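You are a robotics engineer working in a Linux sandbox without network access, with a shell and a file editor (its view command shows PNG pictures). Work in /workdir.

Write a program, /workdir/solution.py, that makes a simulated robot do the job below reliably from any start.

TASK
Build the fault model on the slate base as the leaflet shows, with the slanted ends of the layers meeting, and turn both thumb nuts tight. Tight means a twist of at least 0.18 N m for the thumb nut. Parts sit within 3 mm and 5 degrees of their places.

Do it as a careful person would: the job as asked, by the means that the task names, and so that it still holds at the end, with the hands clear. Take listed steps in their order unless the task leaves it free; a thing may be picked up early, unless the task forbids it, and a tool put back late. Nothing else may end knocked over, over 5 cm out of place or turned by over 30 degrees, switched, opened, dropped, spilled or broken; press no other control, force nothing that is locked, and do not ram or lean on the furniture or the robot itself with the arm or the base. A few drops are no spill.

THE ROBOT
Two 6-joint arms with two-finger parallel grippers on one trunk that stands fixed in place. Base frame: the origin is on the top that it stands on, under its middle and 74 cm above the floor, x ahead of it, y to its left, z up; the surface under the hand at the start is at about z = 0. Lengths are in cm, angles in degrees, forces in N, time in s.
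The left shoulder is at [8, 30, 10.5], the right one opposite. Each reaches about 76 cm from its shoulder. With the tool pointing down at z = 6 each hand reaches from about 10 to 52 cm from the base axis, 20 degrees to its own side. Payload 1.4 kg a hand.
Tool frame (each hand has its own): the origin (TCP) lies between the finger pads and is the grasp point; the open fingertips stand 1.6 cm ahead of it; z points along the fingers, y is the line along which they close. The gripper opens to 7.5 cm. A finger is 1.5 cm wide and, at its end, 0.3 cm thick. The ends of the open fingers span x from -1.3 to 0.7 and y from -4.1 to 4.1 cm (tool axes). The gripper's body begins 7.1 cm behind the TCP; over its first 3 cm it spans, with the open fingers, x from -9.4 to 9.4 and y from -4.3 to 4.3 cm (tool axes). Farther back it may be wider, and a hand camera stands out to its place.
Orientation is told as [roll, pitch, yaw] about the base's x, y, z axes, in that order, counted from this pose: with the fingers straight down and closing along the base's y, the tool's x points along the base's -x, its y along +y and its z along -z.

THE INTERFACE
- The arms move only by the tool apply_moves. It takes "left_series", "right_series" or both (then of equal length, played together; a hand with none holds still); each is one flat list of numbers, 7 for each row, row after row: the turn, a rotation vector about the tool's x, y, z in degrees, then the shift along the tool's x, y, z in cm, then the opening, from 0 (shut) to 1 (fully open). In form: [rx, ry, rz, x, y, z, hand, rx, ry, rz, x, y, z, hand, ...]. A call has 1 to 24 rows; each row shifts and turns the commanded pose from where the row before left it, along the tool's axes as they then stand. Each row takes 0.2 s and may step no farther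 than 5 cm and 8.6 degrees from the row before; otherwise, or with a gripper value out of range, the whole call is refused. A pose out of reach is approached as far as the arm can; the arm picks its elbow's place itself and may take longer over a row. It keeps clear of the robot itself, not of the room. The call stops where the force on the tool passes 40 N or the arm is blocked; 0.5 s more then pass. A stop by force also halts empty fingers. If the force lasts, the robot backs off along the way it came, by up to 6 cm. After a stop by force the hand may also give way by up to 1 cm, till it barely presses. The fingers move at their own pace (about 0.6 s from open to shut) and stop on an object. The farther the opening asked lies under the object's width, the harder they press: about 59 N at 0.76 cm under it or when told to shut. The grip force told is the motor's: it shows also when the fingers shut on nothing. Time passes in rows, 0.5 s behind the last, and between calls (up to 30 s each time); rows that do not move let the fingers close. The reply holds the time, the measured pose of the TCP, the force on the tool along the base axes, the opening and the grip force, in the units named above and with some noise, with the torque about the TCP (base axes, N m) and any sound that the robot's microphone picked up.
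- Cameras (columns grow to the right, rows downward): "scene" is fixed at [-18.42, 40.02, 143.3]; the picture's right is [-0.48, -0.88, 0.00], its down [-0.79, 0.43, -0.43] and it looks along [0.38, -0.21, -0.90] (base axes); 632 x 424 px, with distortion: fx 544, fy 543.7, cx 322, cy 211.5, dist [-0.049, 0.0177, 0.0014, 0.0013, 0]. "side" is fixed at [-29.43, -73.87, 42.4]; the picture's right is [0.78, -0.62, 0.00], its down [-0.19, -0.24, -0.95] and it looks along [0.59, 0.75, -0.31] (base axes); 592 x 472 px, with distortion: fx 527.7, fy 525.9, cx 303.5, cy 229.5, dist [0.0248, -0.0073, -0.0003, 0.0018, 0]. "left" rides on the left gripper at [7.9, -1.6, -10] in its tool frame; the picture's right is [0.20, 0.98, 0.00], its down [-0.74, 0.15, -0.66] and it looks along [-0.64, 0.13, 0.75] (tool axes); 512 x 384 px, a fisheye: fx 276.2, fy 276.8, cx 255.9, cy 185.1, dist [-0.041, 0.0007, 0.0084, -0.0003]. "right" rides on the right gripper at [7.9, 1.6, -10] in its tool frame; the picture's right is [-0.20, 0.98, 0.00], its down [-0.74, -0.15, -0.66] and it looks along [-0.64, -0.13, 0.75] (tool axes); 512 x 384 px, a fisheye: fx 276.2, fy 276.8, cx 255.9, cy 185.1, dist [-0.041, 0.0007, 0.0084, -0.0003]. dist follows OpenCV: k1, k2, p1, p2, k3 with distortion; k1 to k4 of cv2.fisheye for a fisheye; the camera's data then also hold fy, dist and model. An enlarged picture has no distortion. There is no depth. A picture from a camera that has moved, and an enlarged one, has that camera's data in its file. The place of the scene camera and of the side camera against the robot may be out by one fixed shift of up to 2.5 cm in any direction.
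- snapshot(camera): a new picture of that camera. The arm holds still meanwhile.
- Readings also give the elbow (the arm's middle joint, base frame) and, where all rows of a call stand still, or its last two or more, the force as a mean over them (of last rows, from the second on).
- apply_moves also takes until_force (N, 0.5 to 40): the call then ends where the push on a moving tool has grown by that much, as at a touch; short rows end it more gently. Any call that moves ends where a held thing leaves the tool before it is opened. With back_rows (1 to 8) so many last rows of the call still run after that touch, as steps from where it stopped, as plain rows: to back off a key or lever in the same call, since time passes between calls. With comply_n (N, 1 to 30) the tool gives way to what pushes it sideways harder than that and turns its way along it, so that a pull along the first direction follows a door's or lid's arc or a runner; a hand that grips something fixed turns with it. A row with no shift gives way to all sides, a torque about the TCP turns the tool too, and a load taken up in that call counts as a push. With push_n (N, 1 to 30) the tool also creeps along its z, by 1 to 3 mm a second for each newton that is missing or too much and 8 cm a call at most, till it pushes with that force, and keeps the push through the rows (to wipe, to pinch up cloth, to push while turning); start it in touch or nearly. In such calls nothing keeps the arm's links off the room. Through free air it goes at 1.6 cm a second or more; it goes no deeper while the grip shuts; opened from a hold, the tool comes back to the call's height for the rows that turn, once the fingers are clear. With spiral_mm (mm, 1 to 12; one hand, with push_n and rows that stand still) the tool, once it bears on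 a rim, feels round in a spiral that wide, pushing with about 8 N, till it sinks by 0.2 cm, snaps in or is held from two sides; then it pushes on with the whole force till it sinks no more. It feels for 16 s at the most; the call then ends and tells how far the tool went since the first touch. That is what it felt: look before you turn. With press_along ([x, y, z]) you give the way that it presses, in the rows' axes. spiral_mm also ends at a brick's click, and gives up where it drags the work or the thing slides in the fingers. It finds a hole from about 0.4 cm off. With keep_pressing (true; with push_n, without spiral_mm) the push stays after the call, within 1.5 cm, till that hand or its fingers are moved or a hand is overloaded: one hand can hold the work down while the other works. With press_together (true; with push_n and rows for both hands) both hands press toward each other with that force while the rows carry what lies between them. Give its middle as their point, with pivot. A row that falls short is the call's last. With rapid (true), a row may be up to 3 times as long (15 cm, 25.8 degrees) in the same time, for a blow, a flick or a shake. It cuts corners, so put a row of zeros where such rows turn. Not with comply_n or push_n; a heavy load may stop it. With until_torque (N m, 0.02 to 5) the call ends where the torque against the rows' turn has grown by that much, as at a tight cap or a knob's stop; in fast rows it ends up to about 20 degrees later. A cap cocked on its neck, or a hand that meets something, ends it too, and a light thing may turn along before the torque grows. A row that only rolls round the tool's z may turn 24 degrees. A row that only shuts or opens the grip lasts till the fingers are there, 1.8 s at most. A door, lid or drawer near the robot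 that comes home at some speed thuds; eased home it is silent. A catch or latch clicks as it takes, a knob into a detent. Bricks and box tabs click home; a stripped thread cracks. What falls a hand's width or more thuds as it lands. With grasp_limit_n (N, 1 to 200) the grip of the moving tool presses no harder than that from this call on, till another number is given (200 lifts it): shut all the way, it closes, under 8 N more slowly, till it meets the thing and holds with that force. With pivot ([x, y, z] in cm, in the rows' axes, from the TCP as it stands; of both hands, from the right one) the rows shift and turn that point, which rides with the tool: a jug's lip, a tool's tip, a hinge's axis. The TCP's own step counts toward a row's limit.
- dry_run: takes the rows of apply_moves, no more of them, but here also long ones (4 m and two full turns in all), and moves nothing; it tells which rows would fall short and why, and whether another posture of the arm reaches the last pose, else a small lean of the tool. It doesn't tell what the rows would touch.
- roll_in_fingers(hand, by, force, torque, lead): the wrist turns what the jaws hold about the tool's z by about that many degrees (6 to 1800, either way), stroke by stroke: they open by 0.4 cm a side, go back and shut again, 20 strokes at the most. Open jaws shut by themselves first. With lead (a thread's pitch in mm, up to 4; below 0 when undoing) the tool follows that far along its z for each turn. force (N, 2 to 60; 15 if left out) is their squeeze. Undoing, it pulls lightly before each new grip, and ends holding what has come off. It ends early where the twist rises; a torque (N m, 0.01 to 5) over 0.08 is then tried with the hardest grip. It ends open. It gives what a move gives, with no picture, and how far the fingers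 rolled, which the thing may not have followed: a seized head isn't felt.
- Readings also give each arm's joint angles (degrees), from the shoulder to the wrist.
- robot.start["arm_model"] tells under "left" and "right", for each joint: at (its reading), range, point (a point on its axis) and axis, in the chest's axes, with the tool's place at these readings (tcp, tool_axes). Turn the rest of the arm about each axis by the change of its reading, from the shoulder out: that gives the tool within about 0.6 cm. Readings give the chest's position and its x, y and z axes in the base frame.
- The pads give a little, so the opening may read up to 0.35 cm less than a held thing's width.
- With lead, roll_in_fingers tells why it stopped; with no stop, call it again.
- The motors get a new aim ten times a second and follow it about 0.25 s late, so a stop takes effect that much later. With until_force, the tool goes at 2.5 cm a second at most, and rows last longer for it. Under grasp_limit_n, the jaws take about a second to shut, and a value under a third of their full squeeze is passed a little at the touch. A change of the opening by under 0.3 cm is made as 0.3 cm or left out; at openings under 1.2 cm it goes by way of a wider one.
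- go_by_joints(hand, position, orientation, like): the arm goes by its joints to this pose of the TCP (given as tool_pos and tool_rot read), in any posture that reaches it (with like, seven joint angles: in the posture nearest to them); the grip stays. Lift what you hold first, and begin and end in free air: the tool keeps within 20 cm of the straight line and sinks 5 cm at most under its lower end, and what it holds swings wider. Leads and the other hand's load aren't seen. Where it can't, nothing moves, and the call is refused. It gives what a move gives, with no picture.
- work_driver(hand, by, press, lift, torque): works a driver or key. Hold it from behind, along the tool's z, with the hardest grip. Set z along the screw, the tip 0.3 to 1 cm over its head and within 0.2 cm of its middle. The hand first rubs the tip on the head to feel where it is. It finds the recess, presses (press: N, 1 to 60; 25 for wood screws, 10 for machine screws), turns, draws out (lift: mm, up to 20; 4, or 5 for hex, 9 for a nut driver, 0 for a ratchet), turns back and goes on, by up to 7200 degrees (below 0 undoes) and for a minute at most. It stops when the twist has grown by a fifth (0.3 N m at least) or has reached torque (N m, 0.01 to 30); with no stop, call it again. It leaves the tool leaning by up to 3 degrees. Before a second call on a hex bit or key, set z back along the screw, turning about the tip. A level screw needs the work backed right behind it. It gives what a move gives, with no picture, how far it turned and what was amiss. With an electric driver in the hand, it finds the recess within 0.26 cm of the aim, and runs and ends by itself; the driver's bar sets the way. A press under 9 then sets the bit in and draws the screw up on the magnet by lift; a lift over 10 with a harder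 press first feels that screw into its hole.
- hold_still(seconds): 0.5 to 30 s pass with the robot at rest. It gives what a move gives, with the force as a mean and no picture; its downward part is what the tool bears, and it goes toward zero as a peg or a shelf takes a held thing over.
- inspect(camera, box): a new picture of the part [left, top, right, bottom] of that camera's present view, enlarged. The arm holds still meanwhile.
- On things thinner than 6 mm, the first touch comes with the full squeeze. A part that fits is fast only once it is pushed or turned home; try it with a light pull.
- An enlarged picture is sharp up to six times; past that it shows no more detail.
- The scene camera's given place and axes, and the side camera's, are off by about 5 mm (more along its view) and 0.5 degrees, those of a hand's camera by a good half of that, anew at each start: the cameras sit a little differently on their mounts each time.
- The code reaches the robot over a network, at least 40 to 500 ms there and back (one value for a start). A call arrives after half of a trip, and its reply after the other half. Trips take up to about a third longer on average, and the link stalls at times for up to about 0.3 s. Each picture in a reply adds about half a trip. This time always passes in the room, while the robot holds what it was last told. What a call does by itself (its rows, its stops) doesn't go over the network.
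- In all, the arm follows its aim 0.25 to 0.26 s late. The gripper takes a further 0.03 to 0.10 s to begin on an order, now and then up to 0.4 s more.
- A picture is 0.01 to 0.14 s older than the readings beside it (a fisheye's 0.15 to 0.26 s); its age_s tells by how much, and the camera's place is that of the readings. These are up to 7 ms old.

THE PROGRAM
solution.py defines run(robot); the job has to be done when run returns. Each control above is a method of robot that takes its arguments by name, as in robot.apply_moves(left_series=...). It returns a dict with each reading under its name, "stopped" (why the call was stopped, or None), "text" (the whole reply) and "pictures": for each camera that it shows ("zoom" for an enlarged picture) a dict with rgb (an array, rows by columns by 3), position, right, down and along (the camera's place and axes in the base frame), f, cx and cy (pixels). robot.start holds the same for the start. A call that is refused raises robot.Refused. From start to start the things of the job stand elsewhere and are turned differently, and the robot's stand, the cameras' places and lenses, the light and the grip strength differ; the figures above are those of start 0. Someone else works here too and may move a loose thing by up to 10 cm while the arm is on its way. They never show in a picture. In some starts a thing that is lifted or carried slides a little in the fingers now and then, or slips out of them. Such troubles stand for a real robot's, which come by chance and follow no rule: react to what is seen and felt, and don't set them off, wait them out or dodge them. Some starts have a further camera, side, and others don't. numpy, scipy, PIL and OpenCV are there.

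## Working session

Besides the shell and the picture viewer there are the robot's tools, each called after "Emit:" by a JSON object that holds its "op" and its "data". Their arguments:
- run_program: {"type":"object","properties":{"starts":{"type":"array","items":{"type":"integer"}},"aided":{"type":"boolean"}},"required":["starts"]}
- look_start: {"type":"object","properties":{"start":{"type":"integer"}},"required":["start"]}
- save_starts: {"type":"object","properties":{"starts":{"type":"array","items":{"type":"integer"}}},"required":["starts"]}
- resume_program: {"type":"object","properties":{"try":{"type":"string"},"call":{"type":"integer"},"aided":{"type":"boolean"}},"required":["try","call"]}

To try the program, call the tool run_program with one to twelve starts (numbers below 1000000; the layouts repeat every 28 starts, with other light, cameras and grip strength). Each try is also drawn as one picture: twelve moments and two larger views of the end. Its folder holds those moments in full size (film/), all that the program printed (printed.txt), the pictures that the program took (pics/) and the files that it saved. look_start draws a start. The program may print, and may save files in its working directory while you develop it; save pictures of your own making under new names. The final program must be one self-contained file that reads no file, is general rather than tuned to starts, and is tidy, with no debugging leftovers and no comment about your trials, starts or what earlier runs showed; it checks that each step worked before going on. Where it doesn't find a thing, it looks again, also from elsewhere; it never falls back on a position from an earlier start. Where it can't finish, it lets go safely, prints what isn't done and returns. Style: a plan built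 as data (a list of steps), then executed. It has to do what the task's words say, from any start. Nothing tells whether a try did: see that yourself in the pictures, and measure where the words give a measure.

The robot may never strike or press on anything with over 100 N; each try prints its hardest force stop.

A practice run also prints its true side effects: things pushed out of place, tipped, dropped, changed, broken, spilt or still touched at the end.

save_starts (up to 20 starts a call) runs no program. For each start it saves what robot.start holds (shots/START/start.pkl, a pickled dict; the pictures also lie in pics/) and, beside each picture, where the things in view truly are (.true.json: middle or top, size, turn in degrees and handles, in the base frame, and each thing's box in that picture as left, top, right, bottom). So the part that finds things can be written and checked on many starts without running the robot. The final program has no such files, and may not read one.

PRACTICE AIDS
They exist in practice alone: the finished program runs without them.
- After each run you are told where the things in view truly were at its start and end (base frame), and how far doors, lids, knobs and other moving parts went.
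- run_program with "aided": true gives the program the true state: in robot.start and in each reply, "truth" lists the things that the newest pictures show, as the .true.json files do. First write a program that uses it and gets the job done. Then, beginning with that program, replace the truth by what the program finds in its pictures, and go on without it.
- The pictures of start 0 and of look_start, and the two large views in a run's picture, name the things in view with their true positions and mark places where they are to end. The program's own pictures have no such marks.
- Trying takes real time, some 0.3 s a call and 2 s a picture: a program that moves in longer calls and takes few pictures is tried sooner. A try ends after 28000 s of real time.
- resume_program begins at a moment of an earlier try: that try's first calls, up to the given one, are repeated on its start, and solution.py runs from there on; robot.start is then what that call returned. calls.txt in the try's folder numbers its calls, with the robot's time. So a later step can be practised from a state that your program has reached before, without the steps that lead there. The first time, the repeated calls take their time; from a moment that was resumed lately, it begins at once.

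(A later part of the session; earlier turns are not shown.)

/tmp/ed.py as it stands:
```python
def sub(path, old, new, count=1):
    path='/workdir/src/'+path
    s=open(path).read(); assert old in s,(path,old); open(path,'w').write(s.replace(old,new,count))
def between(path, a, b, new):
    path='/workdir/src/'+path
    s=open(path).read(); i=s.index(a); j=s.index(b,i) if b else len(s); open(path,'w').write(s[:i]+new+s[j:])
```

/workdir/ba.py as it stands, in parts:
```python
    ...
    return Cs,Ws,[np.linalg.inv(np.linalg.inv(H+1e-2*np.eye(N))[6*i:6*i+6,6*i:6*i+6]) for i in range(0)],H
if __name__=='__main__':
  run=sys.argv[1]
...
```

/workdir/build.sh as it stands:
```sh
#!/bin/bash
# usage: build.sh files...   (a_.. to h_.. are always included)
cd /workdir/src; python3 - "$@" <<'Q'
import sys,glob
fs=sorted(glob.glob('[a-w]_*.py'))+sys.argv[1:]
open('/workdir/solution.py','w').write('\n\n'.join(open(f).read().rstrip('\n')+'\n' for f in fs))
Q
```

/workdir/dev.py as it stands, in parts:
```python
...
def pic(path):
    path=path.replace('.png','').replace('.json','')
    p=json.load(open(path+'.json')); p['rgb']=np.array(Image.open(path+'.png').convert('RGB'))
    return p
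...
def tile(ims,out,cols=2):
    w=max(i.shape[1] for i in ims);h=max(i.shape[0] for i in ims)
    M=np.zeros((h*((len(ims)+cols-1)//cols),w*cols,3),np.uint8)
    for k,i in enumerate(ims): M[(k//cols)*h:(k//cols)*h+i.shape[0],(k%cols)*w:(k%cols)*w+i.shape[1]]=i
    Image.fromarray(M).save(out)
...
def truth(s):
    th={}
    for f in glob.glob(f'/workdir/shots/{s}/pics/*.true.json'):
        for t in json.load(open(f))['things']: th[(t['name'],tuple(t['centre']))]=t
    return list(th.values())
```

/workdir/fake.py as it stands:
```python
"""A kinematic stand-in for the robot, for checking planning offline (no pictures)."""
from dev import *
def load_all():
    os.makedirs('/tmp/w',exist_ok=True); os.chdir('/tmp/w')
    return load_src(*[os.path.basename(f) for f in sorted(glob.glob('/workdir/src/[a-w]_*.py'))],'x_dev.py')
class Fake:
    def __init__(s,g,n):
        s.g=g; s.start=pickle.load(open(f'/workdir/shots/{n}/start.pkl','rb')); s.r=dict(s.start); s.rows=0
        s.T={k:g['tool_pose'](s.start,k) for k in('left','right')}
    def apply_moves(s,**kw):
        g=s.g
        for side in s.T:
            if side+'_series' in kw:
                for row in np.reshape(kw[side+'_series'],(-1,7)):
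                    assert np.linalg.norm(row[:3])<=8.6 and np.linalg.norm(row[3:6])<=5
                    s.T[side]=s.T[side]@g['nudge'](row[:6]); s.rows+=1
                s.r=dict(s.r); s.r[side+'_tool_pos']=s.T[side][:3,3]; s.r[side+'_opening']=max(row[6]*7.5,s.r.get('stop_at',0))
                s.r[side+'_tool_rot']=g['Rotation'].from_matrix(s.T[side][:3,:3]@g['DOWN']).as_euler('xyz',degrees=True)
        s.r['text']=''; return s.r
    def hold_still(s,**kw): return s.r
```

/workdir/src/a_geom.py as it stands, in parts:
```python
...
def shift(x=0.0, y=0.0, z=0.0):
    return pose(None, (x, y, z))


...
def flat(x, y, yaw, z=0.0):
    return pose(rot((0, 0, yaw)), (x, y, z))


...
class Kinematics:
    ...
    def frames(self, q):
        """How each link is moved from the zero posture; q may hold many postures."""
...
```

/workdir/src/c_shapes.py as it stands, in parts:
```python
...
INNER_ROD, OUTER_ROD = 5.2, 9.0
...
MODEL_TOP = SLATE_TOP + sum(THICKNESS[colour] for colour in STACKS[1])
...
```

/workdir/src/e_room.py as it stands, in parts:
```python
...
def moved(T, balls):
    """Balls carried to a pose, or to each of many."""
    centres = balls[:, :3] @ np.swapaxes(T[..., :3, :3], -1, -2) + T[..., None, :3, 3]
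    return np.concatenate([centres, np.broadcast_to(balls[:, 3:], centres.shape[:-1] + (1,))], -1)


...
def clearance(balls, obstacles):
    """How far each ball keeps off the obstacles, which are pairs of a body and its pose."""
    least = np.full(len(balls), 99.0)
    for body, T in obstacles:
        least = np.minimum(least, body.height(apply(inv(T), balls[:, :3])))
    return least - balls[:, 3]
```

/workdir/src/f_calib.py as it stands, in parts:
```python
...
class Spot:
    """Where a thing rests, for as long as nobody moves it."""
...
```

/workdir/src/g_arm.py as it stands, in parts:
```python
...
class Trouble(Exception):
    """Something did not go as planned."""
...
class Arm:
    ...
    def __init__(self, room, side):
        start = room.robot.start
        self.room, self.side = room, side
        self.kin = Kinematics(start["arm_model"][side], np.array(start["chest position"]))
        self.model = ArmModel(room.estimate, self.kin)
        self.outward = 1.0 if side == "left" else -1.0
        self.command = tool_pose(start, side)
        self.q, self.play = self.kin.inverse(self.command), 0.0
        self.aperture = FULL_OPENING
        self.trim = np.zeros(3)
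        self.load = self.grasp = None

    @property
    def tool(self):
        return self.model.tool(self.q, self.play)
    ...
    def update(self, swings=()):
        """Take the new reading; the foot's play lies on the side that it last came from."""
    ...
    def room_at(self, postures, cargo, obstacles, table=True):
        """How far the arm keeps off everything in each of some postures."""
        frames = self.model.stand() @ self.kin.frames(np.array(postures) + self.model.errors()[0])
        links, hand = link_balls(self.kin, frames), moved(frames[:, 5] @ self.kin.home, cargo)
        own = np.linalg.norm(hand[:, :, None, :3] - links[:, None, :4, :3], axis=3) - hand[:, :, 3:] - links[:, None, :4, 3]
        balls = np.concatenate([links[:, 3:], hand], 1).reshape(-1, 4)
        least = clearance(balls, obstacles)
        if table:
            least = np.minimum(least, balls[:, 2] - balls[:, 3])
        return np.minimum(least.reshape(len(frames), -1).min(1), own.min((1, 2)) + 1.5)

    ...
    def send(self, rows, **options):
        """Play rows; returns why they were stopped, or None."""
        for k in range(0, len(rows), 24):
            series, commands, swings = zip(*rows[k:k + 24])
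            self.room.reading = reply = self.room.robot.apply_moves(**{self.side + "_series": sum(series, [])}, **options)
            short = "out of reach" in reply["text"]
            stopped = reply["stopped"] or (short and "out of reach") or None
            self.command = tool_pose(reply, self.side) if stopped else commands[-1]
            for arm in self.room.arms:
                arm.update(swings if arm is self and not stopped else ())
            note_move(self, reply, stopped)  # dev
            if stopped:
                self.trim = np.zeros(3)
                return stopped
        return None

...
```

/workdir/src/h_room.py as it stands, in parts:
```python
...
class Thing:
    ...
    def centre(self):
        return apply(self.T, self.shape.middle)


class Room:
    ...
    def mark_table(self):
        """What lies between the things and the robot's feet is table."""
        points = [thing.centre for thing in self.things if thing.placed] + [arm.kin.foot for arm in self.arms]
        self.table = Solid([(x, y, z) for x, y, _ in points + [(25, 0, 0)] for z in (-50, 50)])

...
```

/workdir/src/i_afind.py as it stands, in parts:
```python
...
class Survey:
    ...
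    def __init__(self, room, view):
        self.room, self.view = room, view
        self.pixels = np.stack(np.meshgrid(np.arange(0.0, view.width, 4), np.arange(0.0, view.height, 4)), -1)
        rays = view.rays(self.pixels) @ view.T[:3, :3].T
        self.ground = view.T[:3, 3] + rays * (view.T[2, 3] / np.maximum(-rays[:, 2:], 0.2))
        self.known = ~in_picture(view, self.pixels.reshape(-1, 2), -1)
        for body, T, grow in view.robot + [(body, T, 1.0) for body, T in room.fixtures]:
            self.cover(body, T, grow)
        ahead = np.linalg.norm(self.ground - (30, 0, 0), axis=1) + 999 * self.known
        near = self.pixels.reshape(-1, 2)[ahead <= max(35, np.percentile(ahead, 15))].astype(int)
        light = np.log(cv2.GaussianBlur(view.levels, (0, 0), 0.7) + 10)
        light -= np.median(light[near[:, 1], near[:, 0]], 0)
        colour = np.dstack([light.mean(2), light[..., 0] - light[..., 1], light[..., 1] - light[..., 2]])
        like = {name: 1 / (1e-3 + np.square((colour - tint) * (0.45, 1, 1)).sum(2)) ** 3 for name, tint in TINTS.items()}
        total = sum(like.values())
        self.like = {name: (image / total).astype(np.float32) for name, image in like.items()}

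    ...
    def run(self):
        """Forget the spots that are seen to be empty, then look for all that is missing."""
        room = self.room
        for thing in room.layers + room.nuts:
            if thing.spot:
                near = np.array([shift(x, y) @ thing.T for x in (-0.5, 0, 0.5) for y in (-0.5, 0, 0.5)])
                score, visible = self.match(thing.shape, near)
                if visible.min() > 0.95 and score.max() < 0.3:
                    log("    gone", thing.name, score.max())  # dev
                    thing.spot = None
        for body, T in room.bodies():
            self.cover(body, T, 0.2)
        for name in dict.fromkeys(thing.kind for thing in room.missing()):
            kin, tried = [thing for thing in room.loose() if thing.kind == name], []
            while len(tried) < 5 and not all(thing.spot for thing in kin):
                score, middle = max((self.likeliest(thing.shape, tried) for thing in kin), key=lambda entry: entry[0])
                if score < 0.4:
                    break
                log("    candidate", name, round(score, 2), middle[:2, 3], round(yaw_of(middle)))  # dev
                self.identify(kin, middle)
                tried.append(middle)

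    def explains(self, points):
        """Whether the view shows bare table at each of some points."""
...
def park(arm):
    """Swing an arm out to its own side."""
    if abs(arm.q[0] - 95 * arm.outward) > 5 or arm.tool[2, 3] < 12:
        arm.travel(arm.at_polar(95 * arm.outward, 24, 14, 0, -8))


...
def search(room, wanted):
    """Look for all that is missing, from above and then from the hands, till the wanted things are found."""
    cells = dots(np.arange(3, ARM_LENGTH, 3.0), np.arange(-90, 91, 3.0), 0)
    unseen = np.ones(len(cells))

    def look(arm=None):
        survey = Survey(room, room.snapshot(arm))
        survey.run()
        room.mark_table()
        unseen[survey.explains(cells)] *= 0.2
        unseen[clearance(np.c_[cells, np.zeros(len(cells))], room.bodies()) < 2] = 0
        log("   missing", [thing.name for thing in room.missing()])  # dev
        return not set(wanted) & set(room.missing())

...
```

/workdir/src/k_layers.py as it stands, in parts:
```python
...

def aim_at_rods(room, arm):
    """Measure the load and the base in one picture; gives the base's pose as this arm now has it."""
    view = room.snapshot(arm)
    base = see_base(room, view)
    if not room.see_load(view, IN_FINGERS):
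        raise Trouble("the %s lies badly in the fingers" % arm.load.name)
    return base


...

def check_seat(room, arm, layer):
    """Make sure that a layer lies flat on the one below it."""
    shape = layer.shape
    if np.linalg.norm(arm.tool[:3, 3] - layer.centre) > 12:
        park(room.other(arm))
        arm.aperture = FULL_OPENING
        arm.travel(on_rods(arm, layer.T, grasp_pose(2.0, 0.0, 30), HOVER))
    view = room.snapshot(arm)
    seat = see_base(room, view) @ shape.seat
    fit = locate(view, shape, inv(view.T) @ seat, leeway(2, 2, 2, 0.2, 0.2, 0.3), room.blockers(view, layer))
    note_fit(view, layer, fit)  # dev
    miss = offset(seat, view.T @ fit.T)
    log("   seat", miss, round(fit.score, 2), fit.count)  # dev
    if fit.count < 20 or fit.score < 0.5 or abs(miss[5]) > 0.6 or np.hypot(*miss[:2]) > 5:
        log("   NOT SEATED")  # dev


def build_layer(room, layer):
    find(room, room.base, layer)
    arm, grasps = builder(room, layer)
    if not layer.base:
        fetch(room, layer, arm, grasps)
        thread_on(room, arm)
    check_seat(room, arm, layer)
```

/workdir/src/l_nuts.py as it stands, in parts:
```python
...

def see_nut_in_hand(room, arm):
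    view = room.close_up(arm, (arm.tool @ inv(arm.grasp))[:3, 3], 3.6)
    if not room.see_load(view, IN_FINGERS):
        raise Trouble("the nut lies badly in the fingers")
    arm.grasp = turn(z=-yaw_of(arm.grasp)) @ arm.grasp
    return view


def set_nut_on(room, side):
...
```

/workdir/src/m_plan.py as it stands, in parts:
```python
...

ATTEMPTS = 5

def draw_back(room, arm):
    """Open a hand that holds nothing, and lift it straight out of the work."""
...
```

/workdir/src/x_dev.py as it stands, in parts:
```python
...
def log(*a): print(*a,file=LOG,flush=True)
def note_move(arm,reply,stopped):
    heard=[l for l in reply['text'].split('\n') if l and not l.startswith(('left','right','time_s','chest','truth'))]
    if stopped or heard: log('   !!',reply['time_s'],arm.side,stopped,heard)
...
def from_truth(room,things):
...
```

```bash
cd /workdir && grep -v "  fit " runs/020_start49/log.txt | awk '/== find the parts/,/== put the left pink/' | cut -c1-150; ls runs/020_start49/pics | sed -n '30,70p' | grep png | xargs
```

```text
== find the parts 0 100.3 real 121
    candidate cream layer 1.0 [15.2  8.8] -30
    identify left cream layer 0.79/-0.033 0.68/0.025 0.79/-0.033 0.61/-0.062
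    candidate cream layer 0.43 [19.2  7.2] 0
    identify right cream layer 0.30/-0.036 0.33/-0.084 0.32/0.000 0.34/-0.045
    candidate cream layer 0.42 [76.  20.8] -30
    identify left cream layer 0.10/-0.133 0.12/0.000 0.12/-0.106 0.13/-0.008
    candidate cream layer 0.4 [72.8 39.2] -80
    identify right cream layer 0.21/-0.080 0.23/-0.083 0.23/-0.057 0.25/-0.064
    candidate thumb nut 0.43 [18.5  6. ] 0
    identify thumb nut 0.42/-0.032 0.42/-0.032
   missing ['left green layer', 'right cream layer', 'thumb nut']
    candidate green layer 0.61 [ 17.6 -43.2] -70
    identify left green layer 0.30/-0.072 0.29/-0.021 0.22/-0.079 0.23/-0.024
    candidate cream layer 0.94 [14.4  8. ] -30
    identify right cream layer 0.70/0.057 0.69/0.060 0.84/0.089 0.71/-0.045
    candidate thumb nut 0.8 [ 22. -32.] 0
    identify thumb nut 0.86/0.415 0.86/0.415
   missing ['left green layer']
   missing ['left green layer']
   missing ['left green layer']
    candidate green layer 0.55 [ 16.  -45.6] 10
    identify left green layer 0.34/-0.039 0.23/-0.079 0.24/-0.018 0.15/-0.064
   missing ['left green layer']
   missing ['left green layer']
   missing ['left green layer']
    candidate green layer 0.66 [ 15.2 -44.8] -10
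    identify left green layer 0.96/0.098 0.64/-0.057 0.82/-0.003 0.60/0.052
   missing []
saved room05.pkl t 147.3
== put the left pink layer on its rods 0 147.3 real 174
019_zoom.png 021_zoom.png 022_zoom.png 023_zoom.png 024_zoom.png 026_zoom.png 027_zoom.png 028_zoom.png 029_zoom.png 030_zoom.png 031_zoom.png 032_zoom.png 038_left.png 042_left.png 045_left.png 049_left.png 052_left.png 055_left.png 059_left.png 066_right.png 070_right.png
```

```bash
cd /workdir && python3 -c "
from dev import *
fs=sorted(glob.glob('runs/020_start49/pics/*_right.png'))+sorted(glob.glob('runs/020_start49/pics/*_left.png'))
fs=sorted([f for f in fs if 95<int(os.path.basename(f)[:3])<135],key=os.path.basename); print(fs)
tile([pic(f)['rgb'] for f in fs[:4]],'pics/m.png',2)"
```

```text
['runs/020_start49/pics/101_left.png', 'runs/020_start49/pics/111_right.png', 'runs/020_start49/pics/118_left.png', 'runs/020_start49/pics/122_left.png', 'runs/020_start49/pics/132_right.png']
```

View /workdir/pics/m.png

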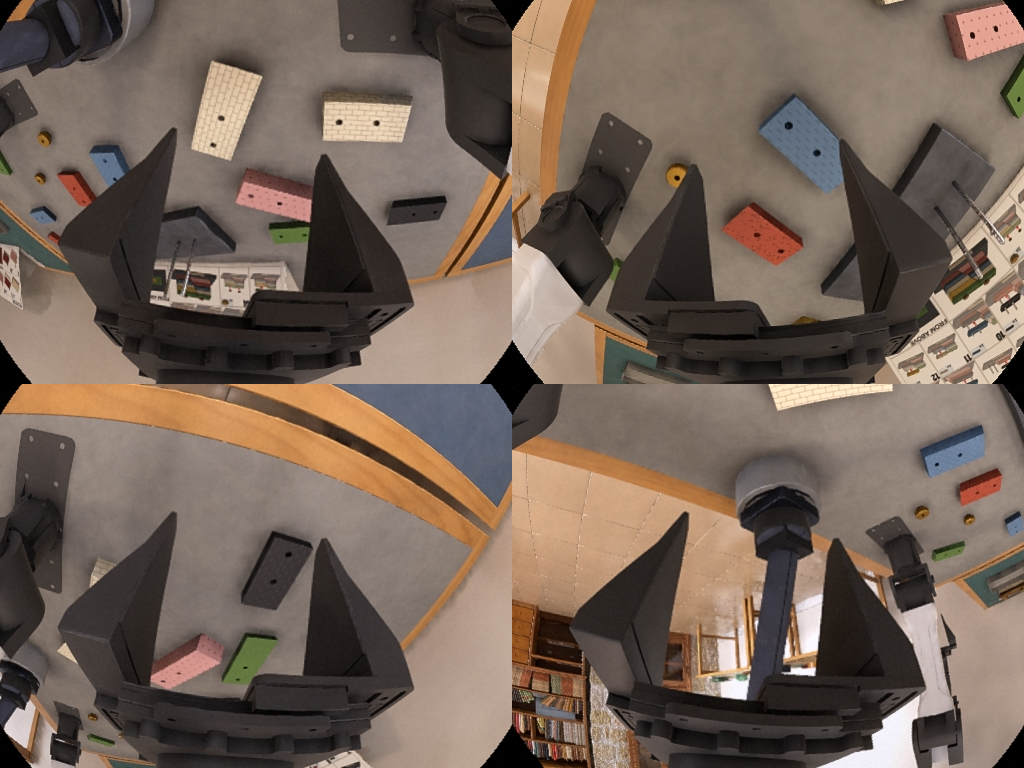

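```bash
cd /workdir && python3 - <<'E'
import sys; sys.path.insert(0,'/tmp')
from ed import *
sub('g_arm.py','''        own = np.linalg.norm(hand[:, :, None, :3] - links[:, None, :4, :3], axis=3) - hand[:, :, 3:] - links[:, None, :4, 3]
''','''        guarded = np.concatenate([links[:, 1:4] - (0, 0, 0, 0.7), moved(frames[:, 0], self.pedestal)], 1)
        own = np.linalg.norm(hand[:, :, None, :3] - guarded[:, None, :, :3], axis=3) - hand[:, :, 3:] - guarded[:, None, :, 3]
''')
sub('g_arm.py','''        least = clearance(balls, obstacles)
''','''        least = clearance(balls, obstacles)
''')
sub('g_arm.py','own.min((1, 2)) + 1.5)','own.min((1, 2)) - self.wary)')
sub('g_arm.py','''        self.load = self.grasp = None
''','''        self.load = self.grasp = None
        self.pedestal = np.array([(*self.kin.foot[:2], z, radius) for z, radius in ((2, 6.8), (7, 6.8), (12, 7.8))])
        self.wary = 0.0
''')
sub('g_arm.py','''            if stopped:
                self.trim = np.zeros(3)
''','''            if "meet the robot" in reply["text"]:
                self.wary += 0.7
            if stopped:
                self.trim = np.zeros(3)
''')
sub('i_afind.py','''                tried.append(middle)
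''','''                tried.append(middle)
                self.suspects += [middle[:3, 3]] * (score > 0.55)
''')
sub('i_afind.py','''        self.room, self.view = room, view
''','''        self.room, self.view, self.suspects = room, view, []
''')
sub('i_afind.py','''    unseen = np.ones(len(cells))
''','''    unseen, suspected = np.ones(len(cells)), np.zeros(len(cells), bool)
''')
sub('i_afind.py','''        unseen[clearance(''','''        for place in survey.suspects:
            near = np.linalg.norm(cells - place, axis=1) < 5
            unseen[near & ~suspected], suspected[near] = 10, True
        unseen[clearance(''')
sub('k_layers.py','''abs(miss[5]) > 0.6 or np.hypot(*miss[:2]) > 5:
        log("   NOT SEATED")  # dev
''','''abs(miss[5]) > 0.35 or np.hypot(*miss[:2]) > 4:
        layer.base = None
        raise Trouble("the %s is not in its place" % layer.name)
''')
sub('m_plan.py','ATTEMPTS = 5','ATTEMPTS = 8')
sub('x_dev.py',"if l and not l.startswith(('left','right','time_s','chest','truth'))]","if l and ('reach' in l or not l.startswith(('left','right','time_s','chest','truth','stopped')))]")
E
cat > plan_test.py <<'E'
import sys,time; sys.path.insert(0,'/workdir')
from fake import *
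g=load_all(); globals().update(g)
def patch(room):
    room.snapshot=lambda arm=None:None
    room.refind=lambda *a:True; room.learn_from=lambda *a:None; room.see_load=lambda *a:True
    g['aim_at_rods']=lambda room,arm:room.base.T
    g['check_seat']=lambda *a:None
    op=g['_pick']=g.get('_pick',g['pick'])
    def pk(room,arm,thing,*a):
        room.robot.r['stop_at']=thing.shape.width; room.picks+=1; op(room,arm,thing,*a)
    g['pick']=pk; room.picks=0
class Done(Exception): pass
def done(*a): raise Done()
def make(n):
    room=Room(Fake(g,n)); T=truth(n)
    from_truth(room,[t for t in T if t['name']!='thumb nut' or (abs(t['centre'][1])<75 and 0<t['centre'][0]<70 and t['centre'][2]<1)]); patch(room)
    if not room.leaflet.spot: room.leaflet.spot=Spot(room.estimate,flat(63,room.base.centre[1],-90),1,1)
    room.mark_table(); return room
if __name__=='__main__':
  for n in [int(a) for a in sys.argv[1:]] or range(28):
    room=make(n); t0=time.time()
    for arm in room.arms: draw_back(room,arm)
    for arm in room.arms: park(arm)
    log('=== start',n); msg=[]
    for l in room.layers:
        if not l.spot: l.base,l.seat=room.base,l.shape.seat; msg.append('missing'); continue
        try: build_layer(room,l)
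        except Exception as e:
            msg.append(str(e)+(str(l.centre) if l.spot else '')); log(traceback.format_exc()); l.spot=None; l.base,l.seat=room.base,l.shape.seat
            for a in room.arms: a.load=None
    g['see_nut_in_hand']=done
    for side in (-1,1):
        if not any(nut.spot for nut in room.nuts): msg.append('no nut'); continue
        try: set_nut_on(room,side)
        except Done:
            for a in room.arms:
                if a.load: a.load.base,a.load.seat=room.base,shift(side*INNER_ROD,0,MODEL_TOP); a.load=None
        except Exception as e: msg.append('NUT '+str(e)); log(traceback.format_exc()); break
    print(n,room.picks,round(time.time()-t0,1),room.robot.rows,msg,flush=True)
E
(python3 plan_test.py $(seq 0 13) > /tmp/p1.txt 2>&1 &); python3 plan_test.py $(seq 14 27) > /tmp/p2.txt 2>&1; sleep 5; cat /tmp/p1.txt /tmp/p2.txt
```

```text
0 21 23.0 1687 []
1 23 25.4 1855 []
2 23 40.0 1982 []
3 20 30.6 1742 []
4 22 30.1 1874 []
5 22 18.8 1770 ['the right green layer is out of reach[53.2  33.3   0.65]']
6 20 18.9 1749 []
7 23 24.7 1974 []
8 22 31.8 1996 []
9 24 31.3 1809 []
10 21 29.0 1781 []
11 21 25.2 1926 []
12 20 35.4 1836 []
13 22 22.7 2085 []
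14 23 26.2 2002 []
15 21 26.6 1813 []
16 21 37.7 1791 []
17 25 49.6 2217 []
18 23 28.0 1979 []
19 20 21.6 1879 []
20 22 25.1 2013 []
21 22 30.3 1796 []
22 22 29.3 1882 []
23 22 30.3 1923 []
24 19 16.2 1551 []
25 21 30.5 1960 []
26 21 25.6 1830 []
27 22 32.8 1881 []
```

```bash
cd /workdir && python3 t_find.py 33 >/dev/null; grep -A2 "candidate leaflet" /tmp/w/log.txt; ./build.sh x_dev.py
```

```text
Traceback (most recent call last):
  File "/workdir/t_find.py", line 18, in <module>
    Survey(room,room.view(V['scene'])).run()
    ~~~~~~~~~~~~~~~~~~~~~~~~~~~~~~~~~~~~~~^^
  File "i_afind.py", line 108, in run
TypeError: can't multiply sequence by non-int of type 'numpy.bool'
```

Emit:
{"op": "run_program", "data": {"starts": [56,57,58,59,60,61,62,63,64,65,77,81]}}

```text
start 56: the program ran to its end; ended at 105 s after 68 calls; force stops 0; side effects: none; picture: runs/023_start56/film.png
truly, at the start (base frame, cm): slate base middle [40.8, 9.0, 6.7], turned 100.0 degrees; pink layer middle [50.7, 48.9, 1.2], turned 72.0 degrees; red layer middle [28.9, -35.6, 0.8], turned -102.0 degrees; black layer middle [38.7, 55.0, 0.7], turned 155.0 degrees; blue layer middle [36.5, -14.4, 0.8], turned -37.0 degrees; cream layer middle [26.2, 29.0, 1.0], turned 100.0 degrees; green layer middle [56.9, -27.1, 0.7], turned 99.0 degrees; red layer middle [39.0, -36.7, 0.8], turned -81.0 degrees; black layer middle [27.3, 44.9, 0.7], turned 4.0 degrees; blue layer middle [10.6, -9.2, 0.8], turned -58.0 degrees; cream layer middle [19.7, 3.1, 1.0], turned 88.0 degrees; yellow layer middle [46.3, -15.7, 1.2], turned -91.0 degrees; green layer middle [43.0, 32.6, 0.7], turned 110.0 degrees; thumb nut middle [25.4, 17.1, 0.7], turned -114.0 degrees; thumb nut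 middle [15.4, -23.0, 0.7], turned -7.0 degrees; leaflet middle [62.7, 7.4, 13.3], turned -94.0 degrees
truly, at the end (base frame, cm): slate base middle [40.8, 9.0, 6.7], turned 100.0 degrees; pink layer middle [50.7, 48.9, 1.2], turned 72.0 degrees; red layer middle [28.9, -35.6, 0.8], turned -102.0 degrees; black layer middle [38.7, 55.0, 0.7], turned 155.0 degrees; blue layer middle [36.5, -14.4, 0.8], turned -37.0 degrees; cream layer middle [26.2, 29.0, 1.0], turned 100.0 degrees; green layer middle [56.9, -27.1, 0.7], turned 99.0 degrees; red layer middle [39.0, -36.7, 0.8], turned -81.0 degrees; black layer middle [27.3, 44.9, 0.7], turned 4.0 degrees; blue layer middle [10.6, -9.2, 0.8], turned -58.0 degrees; cream layer middle [19.7, 3.1, 1.0], turned 88.0 degrees; yellow layer middle [46.3, -15.7, 1.2], turned -91.0 degrees; green layer middle [43.0, 32.6, 0.7], turned 110.0 degrees; thumb nut middle [25.4, 17.1, 0.7], turned -114.0 degrees; thumb nut middle [15.4, -23.0, 0.7], turned -7.0 degrees
Trouble with the step to find the base and the leaflet: can't multiply sequence by non-int of type 'numpy.bool'
Trouble with the step to find the base and the leaflet: can't multiply sequence by non-int of type 'numpy.bool'
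Trouble with the step to find the base and the leaflet: can't multiply sequence by non-int of type 'numpy.bool'
Trouble with the step to find the base and the leaflet: can't multiply sequence by non-int of type 'numpy.bool'
Trouble with the step to find the base and the leaflet: can't multiply sequence by non-int of type 'numpy.bool'
Trouble with the step to find the base and the leaflet: can't multiply sequence by non-int of type 'numpy.bool'
Trouble with the step to find the base and the leaflet: can't multiply sequence by non-int of type 'numpy.bool'
Trouble with the step to find the base and the leaflet: can't multiply sequence by non-int of type 'numpy.bool'
Trouble with the step to let go: can't multiply sequence by non-int of type 'numpy.bool'
Trouble with the step to let go: can't multiply sequence by non-int of type 'numpy.bool'
Trouble with the step to let go: can't multiply sequence by non-int of type 'numpy.bool'
Trouble with the step to let go: can't multiply sequence by non-int of type 'numpy.bool'
Trouble with the step to let go: can't multiply sequence by non-int of type 'numpy.bool'
Trouble with the step to let go: can't multiply sequence by non-int of type 'numpy.bool'
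Trouble with the step to let go: can't multiply sequence by non-int of type 'numpy.bool'
Trouble with the step to let go: can't multiply sequence by non-int of type 'numpy.bool'
Not done: find the base and the leaflet; get to know the left arm; get to know the right arm; read the base's label; find the parts; put the left pink layer on its rods; put the left red layer on its rods; put the left black layer on its rods; put the left blue layer on its rods; put the left cream layer on its rods; put the left green layer on its rods; put the right red layer on its rods; put the right black layer on its rods; put the right blue layer on its rods; put the right cream layer on its rods; put the right yellow layer on its rods; put the right green layer on its rods; screw the left thumb nut tight; screw the right thumb nut tight; take the hands clear.

start 57: the program ran to its end; ended at 82 s after 67 calls; force stops 0; side effects: none; picture: runs/023_start57/film.png
truly, at the start (base frame, cm): slate base middle [39.1, -17.5, 6.7], turned -90.0 degrees; pink layer middle [19.0, -14.1, 1.2], turned 122.0 degrees; red layer middle [18.9, -28.4, 0.8], turned -164.0 degrees; black layer middle [43.7, 25.3, 0.7], turned 101.0 degrees; blue layer middle [24.0, -39.1, 0.8], turned -104.0 degrees; cream layer middle [22.5, 10.1, 1.0], turned -150.0 degrees; green layer middle [22.7, -68.9, 0.7], turned -65.0 degrees; red layer middle [20.4, -56.1, 0.8], turned -69.0 degrees; black layer middle [26.9, 21.8, 0.7], turned 74.0 degrees; blue layer middle [53.6, -50.2, 0.8], turned -108.0 degrees; cream layer middle [52.2, 11.8, 1.0], turned -116.0 degrees; yellow layer middle [40.3, -43.7, 1.2], turned -140.0 degrees; green layer middle [41.9, 8.7, 0.7], turned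 106.0 degrees; thumb nut middle [11.5, 11.4, 0.7], turned -3.0 degrees; thumb nut middle [10.1, -6.8, 0.7], turned 109.0 degrees; leaflet middle [62.3, -19.9, 13.3], turned -79.0 degrees
truly, at the end (base frame, cm): slate base middle [39.1, -17.5, 6.7], turned -90.0 degrees; pink layer middle [19.0, -14.1, 1.2], turned 122.0 degrees; red layer middle [18.9, -28.4, 0.8], turned -164.0 degrees; black layer middle [43.7, 25.3, 0.7], turned 101.0 degrees; blue layer middle [24.0, -39.1, 0.8], turned -104.0 degrees; cream layer middle [22.5, 10.1, 1.0], turned -150.0 degrees; green layer middle [22.7, -68.9, 0.7], turned -65.0 degrees; red layer middle [20.4, -56.1, 0.8], turned -69.0 degrees; black layer middle [26.9, 21.8, 0.7], turned 74.0 degrees; blue layer middle [53.6, -50.2, 0.8], turned -108.0 degrees; cream layer middle [52.2, 11.8, 1.0], turned -116.0 degrees; yellow layer middle [40.3, -43.7, 1.2], turned -140.0 degrees; green layer middle [41.9, 8.7, 0.7], turned 106.0 degrees; thumb nut middle [11.5, 11.4, 0.7], turned -3.0 degrees; thumb nut middle [10.1, -6.8, 0.7], turned 109.0 degrees; plaster spine middle [26.5, 60.6, 3.0], turned -85.0 degrees
Trouble with the step to find the base and the leaflet: can't multiply sequence by non-int of type 'numpy.bool'
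Trouble with the step to find the base and the leaflet: can't multiply sequence by non-int of type 'numpy.bool'
Trouble with the step to find the base and the leaflet: can't multiply sequence by non-int of type 'numpy.bool'
Trouble with the step to find the base and the leaflet: can't multiply sequence by non-int of type 'numpy.bool'
Trouble with the step to find the base and the leaflet: can't multiply sequence by non-int of type 'numpy.bool'
Trouble with the step to find the base and the leaflet: can't multiply sequence by non-int of type 'numpy.bool'
Trouble with the step to find the base and the leaflet: can't multiply sequence by non-int of type 'numpy.bool'
Trouble with the step to find the base and the leaflet: can't multiply sequence by non-int of type 'numpy.bool'
Trouble with the step to let go: can't multiply sequence by non-int of type 'numpy.bool'
Trouble with the step to let go: can't multiply sequence by non-int of type 'numpy.bool'
Trouble with the step to let go: can't multiply sequence by non-int of type 'numpy.bool'
Trouble with the step to let go: can't multiply sequence by non-int of type 'numpy.bool'
Trouble with the step to let go: can't multiply sequence by non-int of type 'numpy.bool'
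Trouble with the step to let go: can't multiply sequence by non-int of type 'numpy.bool'
Trouble with the step to let go: can't multiply sequence by non-int of type 'numpy.bool'
Trouble with the step to let go: can't multiply sequence by non-int of type 'numpy.bool'
Not done: find the base and the leaflet; get to know the left arm; get to know the right arm; read the base's label; find the parts; put the left pink layer on its rods; put the left red layer on its rods; put the left black layer on its rods; put the left blue layer on its rods; put the left cream layer on its rods; put the left green layer on its rods; put the right red layer on its rods; put the right black layer on its rods; put the right blue layer on its rods; put the right cream layer on its rods; put the right yellow layer on its rods; put the right green layer on its rods; screw the left thumb nut tight; screw the right thumb nut tight; take the hands clear.

start 58: the program ran to its end; ended at 110 s after 68 calls; force stops 0; side effects: none; picture: runs/023_start58/film.png
truly, at the start (base frame, cm): slate base middle [33.3, -15.6, 6.7], turned -82.0 degrees; pink layer middle [25.7, 23.4, 1.2], turned -118.0 degrees; red layer middle [38.0, -64.9, 0.8], turned 89.0 degrees; black layer middle [46.3, 20.1, 0.7], turned -177.0 degrees; blue layer middle [16.4, -43.9, 0.8], turned 102.0 degrees; cream layer middle [4.5, 12.2, 1.0], turned 163.0 degrees; green layer middle [46.5, -45.0, 0.7], turned -158.0 degrees; red layer middle [26.3, -38.9, 0.8], turned -39.0 degrees; black layer middle [29.7, 5.7, 0.7], turned 19.0 degrees; blue layer middle [30.5, -50.8, 0.8], turned 25.0 degrees; cream layer middle [19.8, -24.5, 1.0], turned 121.0 degrees; yellow layer middle [47.0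, -23.0, 1.2], turned -87.0 degrees; green layer middle [43.6, -8.3, 0.7], turned 93.0 degrees; thumb nut middle [40.3, 5.4, 0.7], turned -160.0 degrees; thumb nut middle [15.5, -9.3, 0.7], turned 177.0 degrees; leaflet middle [61.3, -17.4, 13.3], turned -85.0 degrees
truly, at the end (base frame, cm): slate base middle [33.3, -15.6, 6.7], turned -82.0 degrees; pink layer middle [25.7, 23.4, 1.2], turned -118.0 degrees; red layer middle [38.0, -64.9, 0.8], turned 89.0 degrees; black layer middle [46.3, 20.1, 0.7], turned -177.0 degrees; blue layer middle [16.4, -43.9, 0.8], turned 102.0 degrees; cream layer middle [4.5, 12.2, 1.0], turned 163.0 degrees; green layer middle [46.5, -45.0, 0.7], turned -158.0 degrees; red layer middle [26.3, -38.9, 0.8], turned -39.0 degrees; black layer middle [29.7, 5.7, 0.7], turned 19.0 degrees; blue layer middle [30.5, -50.8, 0.8], turned 25.0 degrees; cream layer middle [19.8, -24.5, 1.0], turned 121.0 degrees; yellow layer middle [47.0, -23.0, 1.2], turned -87.0 degrees; green layer middle [43.6, -8.3, 0.7], turned 93.0 degrees; thumb nut middle [40.3, 5.4, 0.7], turned -160.0 degrees; thumb nut middle [15.5, -9.3, 0.7], turned 177.0 degrees; plaster spine middle [23.8, 61.2, 3.0], turned -84.0 degrees
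Trouble with the step to find the base and the leaflet: can't multiply sequence by non-int of type 'numpy.bool'
Trouble with the step to find the base and the leaflet: can't multiply sequence by non-int of type 'numpy.bool'
Trouble with the step to find the base and the leaflet: can't multiply sequence by non-int of type 'numpy.bool'
Trouble with the step to find the base and the leaflet: can't multiply sequence by non-int of type 'numpy.bool'
Trouble with the step to find the base and the leaflet: can't multiply sequence by non-int of type 'numpy.bool'
Trouble with the step to find the base and the leaflet: can't multiply sequence by non-int of type 'numpy.bool'
Trouble with the step to find the base and the leaflet: can't multiply sequence by non-int of type 'numpy.bool'
Trouble with the step to find the base and the leaflet: can't multiply sequence by non-int of type 'numpy.bool'
Trouble with the step to let go: can't multiply sequence by non-int of type 'numpy.bool'
Trouble with the step to let go: can't multiply sequence by non-int of type 'numpy.bool'
Trouble with the step to let go: can't multiply sequence by non-int of type 'numpy.bool'
Trouble with the step to let go: can't multiply sequence by non-int of type 'numpy.bool'
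Trouble with the step to let go: can't multiply sequence by non-int of type 'numpy.bool'
Trouble with the step to let go: can't multiply sequence by non-int of type 'numpy.bool'
Trouble with the step to let go: can't multiply sequence by non-int of type 'numpy.bool'
Trouble with the step to let go: can't multiply sequence by non-int of type 'numpy.bool'
Not done: find the base and the leaflet; get to know the left arm; get to know the right arm; read the base's label; find the parts; put the left pink layer on its rods; put the left red layer on its rods; put the left black layer on its rods; put the left blue layer on its rods; put the left cream layer on its rods; put the left green layer on its rods; put the right red layer on its rods; put the right black layer on its rods; put the right blue layer on its rods; put the right cream layer on its rods; put the right yellow layer on its rods; put the right green layer on its rods; screw the left thumb nut tight; screw the right thumb nut tight; take the hands clear.

start 59: the program ran to its end; ended at 108 s after 68 calls; force stops 0; side effects: none; picture: runs/023_start59/film.png
truly, at the start (base frame, cm): slate base middle [36.4, 7.2, 6.7], turned 91.0 degrees; pink layer middle [51.6, 40.2, 1.2], turned 170.0 degrees; red layer middle [24.9, -39.1, 0.8], turned 119.0 degrees; black layer middle [33.6, 36.7, 0.7], turned 164.0 degrees; blue layer middle [22.1, 1.5, 0.8], turned -24.0 degrees; cream layer middle [15.1, 52.5, 1.0], turned -61.0 degrees; green layer middle [43.5, -26.9, 0.7], turned -77.0 degrees; red layer middle [20.5, -11.6, 0.8], turned 107.0 degrees; black layer middle [36.4, 57.4, 0.7], turned -109.0 degrees; blue layer middle [42.8, -13.5, 0.8], turned 85.0 degrees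; cream layer middle [47.3, 8.4, 1.0], turned 81.0 degrees; yellow layer middle [34.5, -17.3, 1.2], turned -82.0 degrees; green layer middle [7.9, 13.2, 0.7], turned -24.0 degrees; thumb nut middle [26.1, 24.8, 0.7], turned -134.0 degrees; thumb nut middle [21.9, -20.1, 0.7], turned -20.0 degrees; leaflet middle [61.9, 7.8, 13.3], turned -90.0 degrees
truly, at the end (base frame, cm): slate base middle [36.4, 7.2, 6.7], turned 91.0 degrees; pink layer middle [51.6, 40.2, 1.2], turned 170.0 degrees; red layer middle [24.9, -39.1, 0.8], turned 119.0 degrees; black layer middle [33.6, 36.7, 0.7], turned 164.0 degrees; blue layer middle [22.1, 1.5, 0.8], turned -24.0 degrees; cream layer middle [15.1, 52.5, 1.0], turned -61.0 degrees; green layer middle [43.5, -26.9, 0.7], turned -77.0 degrees; red layer middle [20.5, -11.6, 0.8], turned 107.0 degrees; black layer middle [36.4, 57.4, 0.7], turned -109.0 degrees; blue layer middle [42.8, -13.5, 0.8], turned 85.0 degrees; cream layer middle [47.3, 8.4, 1.0], turned 81.0 degrees; yellow layer middle [34.5, -17.3, 1.2], turned -82.0 degrees; green layer middle [7.9, 13.2, 0.7], turned -24.0 degrees; thumb nut middle [26.1, 24.8, 0.7], turned -134.0 degrees; thumb nut middle [21.9, -20.1, 0.7], turned -20.0 degrees
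Trouble with the step to find the base and the leaflet: can't multiply sequence by non-int of type 'numpy.bool'
Trouble with the step to find the base and the leaflet: can't multiply sequence by non-int of type 'numpy.bool'
Trouble with the step to find the base and the leaflet: can't multiply sequence by non-int of type 'numpy.bool'
Trouble with the step to find the base and the leaflet: can't multiply sequence by non-int of type 'numpy.bool'
Trouble with the step to find the base and the leaflet: can't multiply sequence by non-int of type 'numpy.bool'
Trouble with the step to find the base and the leaflet: can't multiply sequence by non-int of type 'numpy.bool'
Trouble with the step to find the base and the leaflet: can't multiply sequence by non-int of type 'numpy.bool'
Trouble with the step to find the base and the leaflet: can't multiply sequence by non-int of type 'numpy.bool'
Trouble with the step to let go: can't multiply sequence by non-int of type 'numpy.bool'
Trouble with the step to let go: can't multiply sequence by non-int of type 'numpy.bool'
Trouble with the step to let go: can't multiply sequence by non-int of type 'numpy.bool'
Trouble with the step to let go: can't multiply sequence by non-int of type 'numpy.bool'
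Trouble with the step to let go: can't multiply sequence by non-int of type 'numpy.bool'
Trouble with the step to let go: can't multiply sequence by non-int of type 'numpy.bool'
Trouble with the step to let go: can't multiply sequence by non-int of type 'numpy.bool'
Trouble with the step to let go: can't multiply sequence by non-int of type 'numpy.bool'
Not done: find the base and the leaflet; get to know the left arm; get to know the right arm; read the base's label; find the parts; put the left pink layer on its rods; put the left red layer on its rods; put the left black layer on its rods; put the left blue layer on its rods; put the left cream layer on its rods; put the left green layer on its rods; put the right red layer on its rods; put the right black layer on its rods; put the right blue layer on its rods; put the right cream layer on its rods; put the right yellow layer on its rods; put the right green layer on its rods; screw the left thumb nut tight; screw the right thumb nut tight; take the hands clear.

start 60: the program ran to its end; ended at 94 s after 68 calls; force stops 0; side effects: none; picture: runs/023_start60/film.png
truly, at the start (base frame, cm): slate base middle [40.4, 14.2, 6.7], turned -92.0 degrees; pink layer middle [25.2, 47.0, 1.2], turned 5.0 degrees; red layer middle [32.7, -25.1, 0.8], turned 152.0 degrees; black layer middle [49.4, 61.6, 0.7], turned 162.0 degrees; blue layer middle [26.0, -2.3, 0.8], turned -145.0 degrees; cream layer middle [25.7, 70.8, 1.0], turned -56.0 degrees; green layer middle [39.6, -6.3, 0.7], turned 12.0 degrees; red layer middle [12.2, -7.3, 0.8], turned -161.0 degrees; black layer middle [10.3, 52.2, 0.7], turned 174.0 degrees; blue layer middle [47.7, -22.3, 0.8], turned -9.0 degrees;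 cream layer middle [24.6, 34.3, 1.0], turned -123.0 degrees; yellow layer middle [25.2, 16.9, 1.2], turned 54.0 degrees; green layer middle [42.1, 46.0, 0.7], turned -92.0 degrees; thumb nut middle [11.4, 46.1, 0.7], turned 84.0 degrees; thumb nut middle [13.4, 8.1, 0.7], turned 39.0 degrees; leaflet middle [58.9, 32.6, 13.3], turned -86.0 degrees
truly, at the end (base frame, cm): slate base middle [40.4, 14.2, 6.7], turned -92.0 degrees; pink layer middle [25.2, 47.0, 1.2], turned 5.0 degrees; red layer middle [32.7, -25.1, 0.8], turned 152.0 degrees; black layer middle [49.4, 61.6, 0.7], turned 162.0 degrees; blue layer middle [26.0, -2.3, 0.8], turned -145.0 degrees; cream layer middle [25.7, 70.8, 1.0], turned -56.0 degrees; green layer middle [39.6, -6.3, 0.7], turned 12.0 degrees; red layer middle [12.2, -7.3, 0.8], turned -161.0 degrees; black layer middle [10.3, 52.2, 0.7], turned 174.0 degrees; blue layer middle [47.7, -22.3, 0.8], turned -9.0 degrees; cream layer middle [24.6, 34.3, 1.0], turned -123.0 degrees; yellow layer middle [25.2, 16.9, 1.2], turned 54.0 degrees; green layer middle [42.1, 46.0, 0.7], turned -92.0 degrees; thumb nut middle [11.4, 46.1, 0.7], turned 84.0 degrees; thumb nut middle [13.4, 8.1, 0.7], turned 39.0 degrees
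Trouble with the step to find the base and the leaflet: can't multiply sequence by non-int of type 'numpy.bool'
Trouble with the step to find the base and the leaflet: can't multiply sequence by non-int of type 'numpy.bool'
Trouble with the step to find the base and the leaflet: can't multiply sequence by non-int of type 'numpy.bool'
Trouble with the step to find the base and the leaflet: can't multiply sequence by non-int of type 'numpy.bool'
Trouble with the step to find the base and the leaflet: can't multiply sequence by non-int of type 'numpy.bool'
Trouble with the step to find the base and the leaflet: can't multiply sequence by non-int of type 'numpy.bool'
Trouble with the step to find the base and the leaflet: can't multiply sequence by non-int of type 'numpy.bool'
Trouble with the step to find the base and the leaflet: can't multiply sequence by non-int of type 'numpy.bool'
Trouble with the step to let go: can't multiply sequence by non-int of type 'numpy.bool'
Trouble with the step to let go: can't multiply sequence by non-int of type 'numpy.bool'
Trouble with the step to let go: can't multiply sequence by non-int of type 'numpy.bool'
Trouble with the step to let go: can't multiply sequence by non-int of type 'numpy.bool'
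Trouble with the step to let go: can't multiply sequence by non-int of type 'numpy.bool'
Trouble with the step to let go: can't multiply sequence by non-int of type 'numpy.bool'
Trouble with the step to let go: can't multiply sequence by non-int of type 'numpy.bool'
Trouble with the step to let go: can't multiply sequence by non-int of type 'numpy.bool'
Not done: find the base and the leaflet; get to know the left arm; get to know the right arm; read the base's label; find the parts; put the left pink layer on its rods; put the left red layer on its rods; put the left black layer on its rods; put the left blue layer on its rods; put the left cream layer on its rods; put the left green layer on its rods; put the right red layer on its rods; put the right black layer on its rods; put the right blue layer on its rods; put the right cream layer on its rods; put the right yellow layer on its rods; put the right green layer on its rods; screw the left thumb nut tight; screw the right thumb nut tight; take the hands clear.

start 61: the program ran to its end; ended at 106 s after 68 calls; force stops 0; side effects: none; picture: runs/023_start61/film.png
truly, at the start (base frame, cm): slate base middle [37.2, 19.8, 6.7], turned -79.0 degrees; pink layer middle [37.0, 43.3, 1.2], turned -100.0 degrees; red layer middle [24.2, -22.7, 0.8], turned 18.0 degrees; black layer middle [50.1, 67.7, 0.7], turned 170.0 degrees; blue layer middle [14.1, 11.3, 0.8], turned 30.0 degrees; cream layer middle [26.3, 57.2, 1.0], turned 73.0 degrees; green layer middle [47.5, -27.7, 0.7], turned 92.0 degrees; red layer middle [44.2, -17.3, 0.8], turned 7.0 degrees; black layer middle [55.4, 56.6, 0.7], turned -67.0 degrees; blue layer middle [12.4, -10.1, 0.8], turned 50.0 degrees; cream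 layer middle [16.6, 23.8, 1.0], turned -96.0 degrees; yellow layer middle [45.9, -3.9, 1.2], turned 42.0 degrees; green layer middle [53.2, 33.3, 0.7], turned 88.0 degrees; thumb nut middle [29.1, 45.7, 0.7], turned -40.0 degrees; thumb nut middle [27.2, -9.4, 0.7], turned 91.0 degrees; plaster spine middle [47.2, 97.8, 3.0], turned -97.0 degrees
truly, at the end (base frame, cm): slate base middle [37.2, 19.8, 6.7], turned -79.0 degrees; pink layer middle [37.0, 43.3, 1.2], turned -100.0 degrees; red layer middle [24.2, -22.7, 0.8], turned 18.0 degrees; black layer middle [50.1, 67.7, 0.7], turned 170.0 degrees; blue layer middle [14.1, 11.3, 0.8], turned 30.0 degrees; cream layer middle [26.3, 57.2, 1.0], turned 73.0 degrees; green layer middle [47.5, -27.7, 0.7], turned 92.0 degrees; red layer middle [44.2, -17.3, 0.8], turned 7.0 degrees; black layer middle [55.4, 56.6, 0.7], turned -67.0 degrees; blue layer middle [12.4, -10.1, 0.8], turned 50.0 degrees; cream layer middle [16.6, 23.8, 1.0], turned -96.0 degrees; yellow layer middle [45.9, -3.9, 1.2], turned 42.0 degrees; green layer middle [53.2, 33.3, 0.7], turned 88.0 degrees; thumb nut middle [29.1, 45.7, 0.7], turned -40.0 degrees; thumb nut middle [27.2, -9.4, 0.7], turned 91.0 degrees
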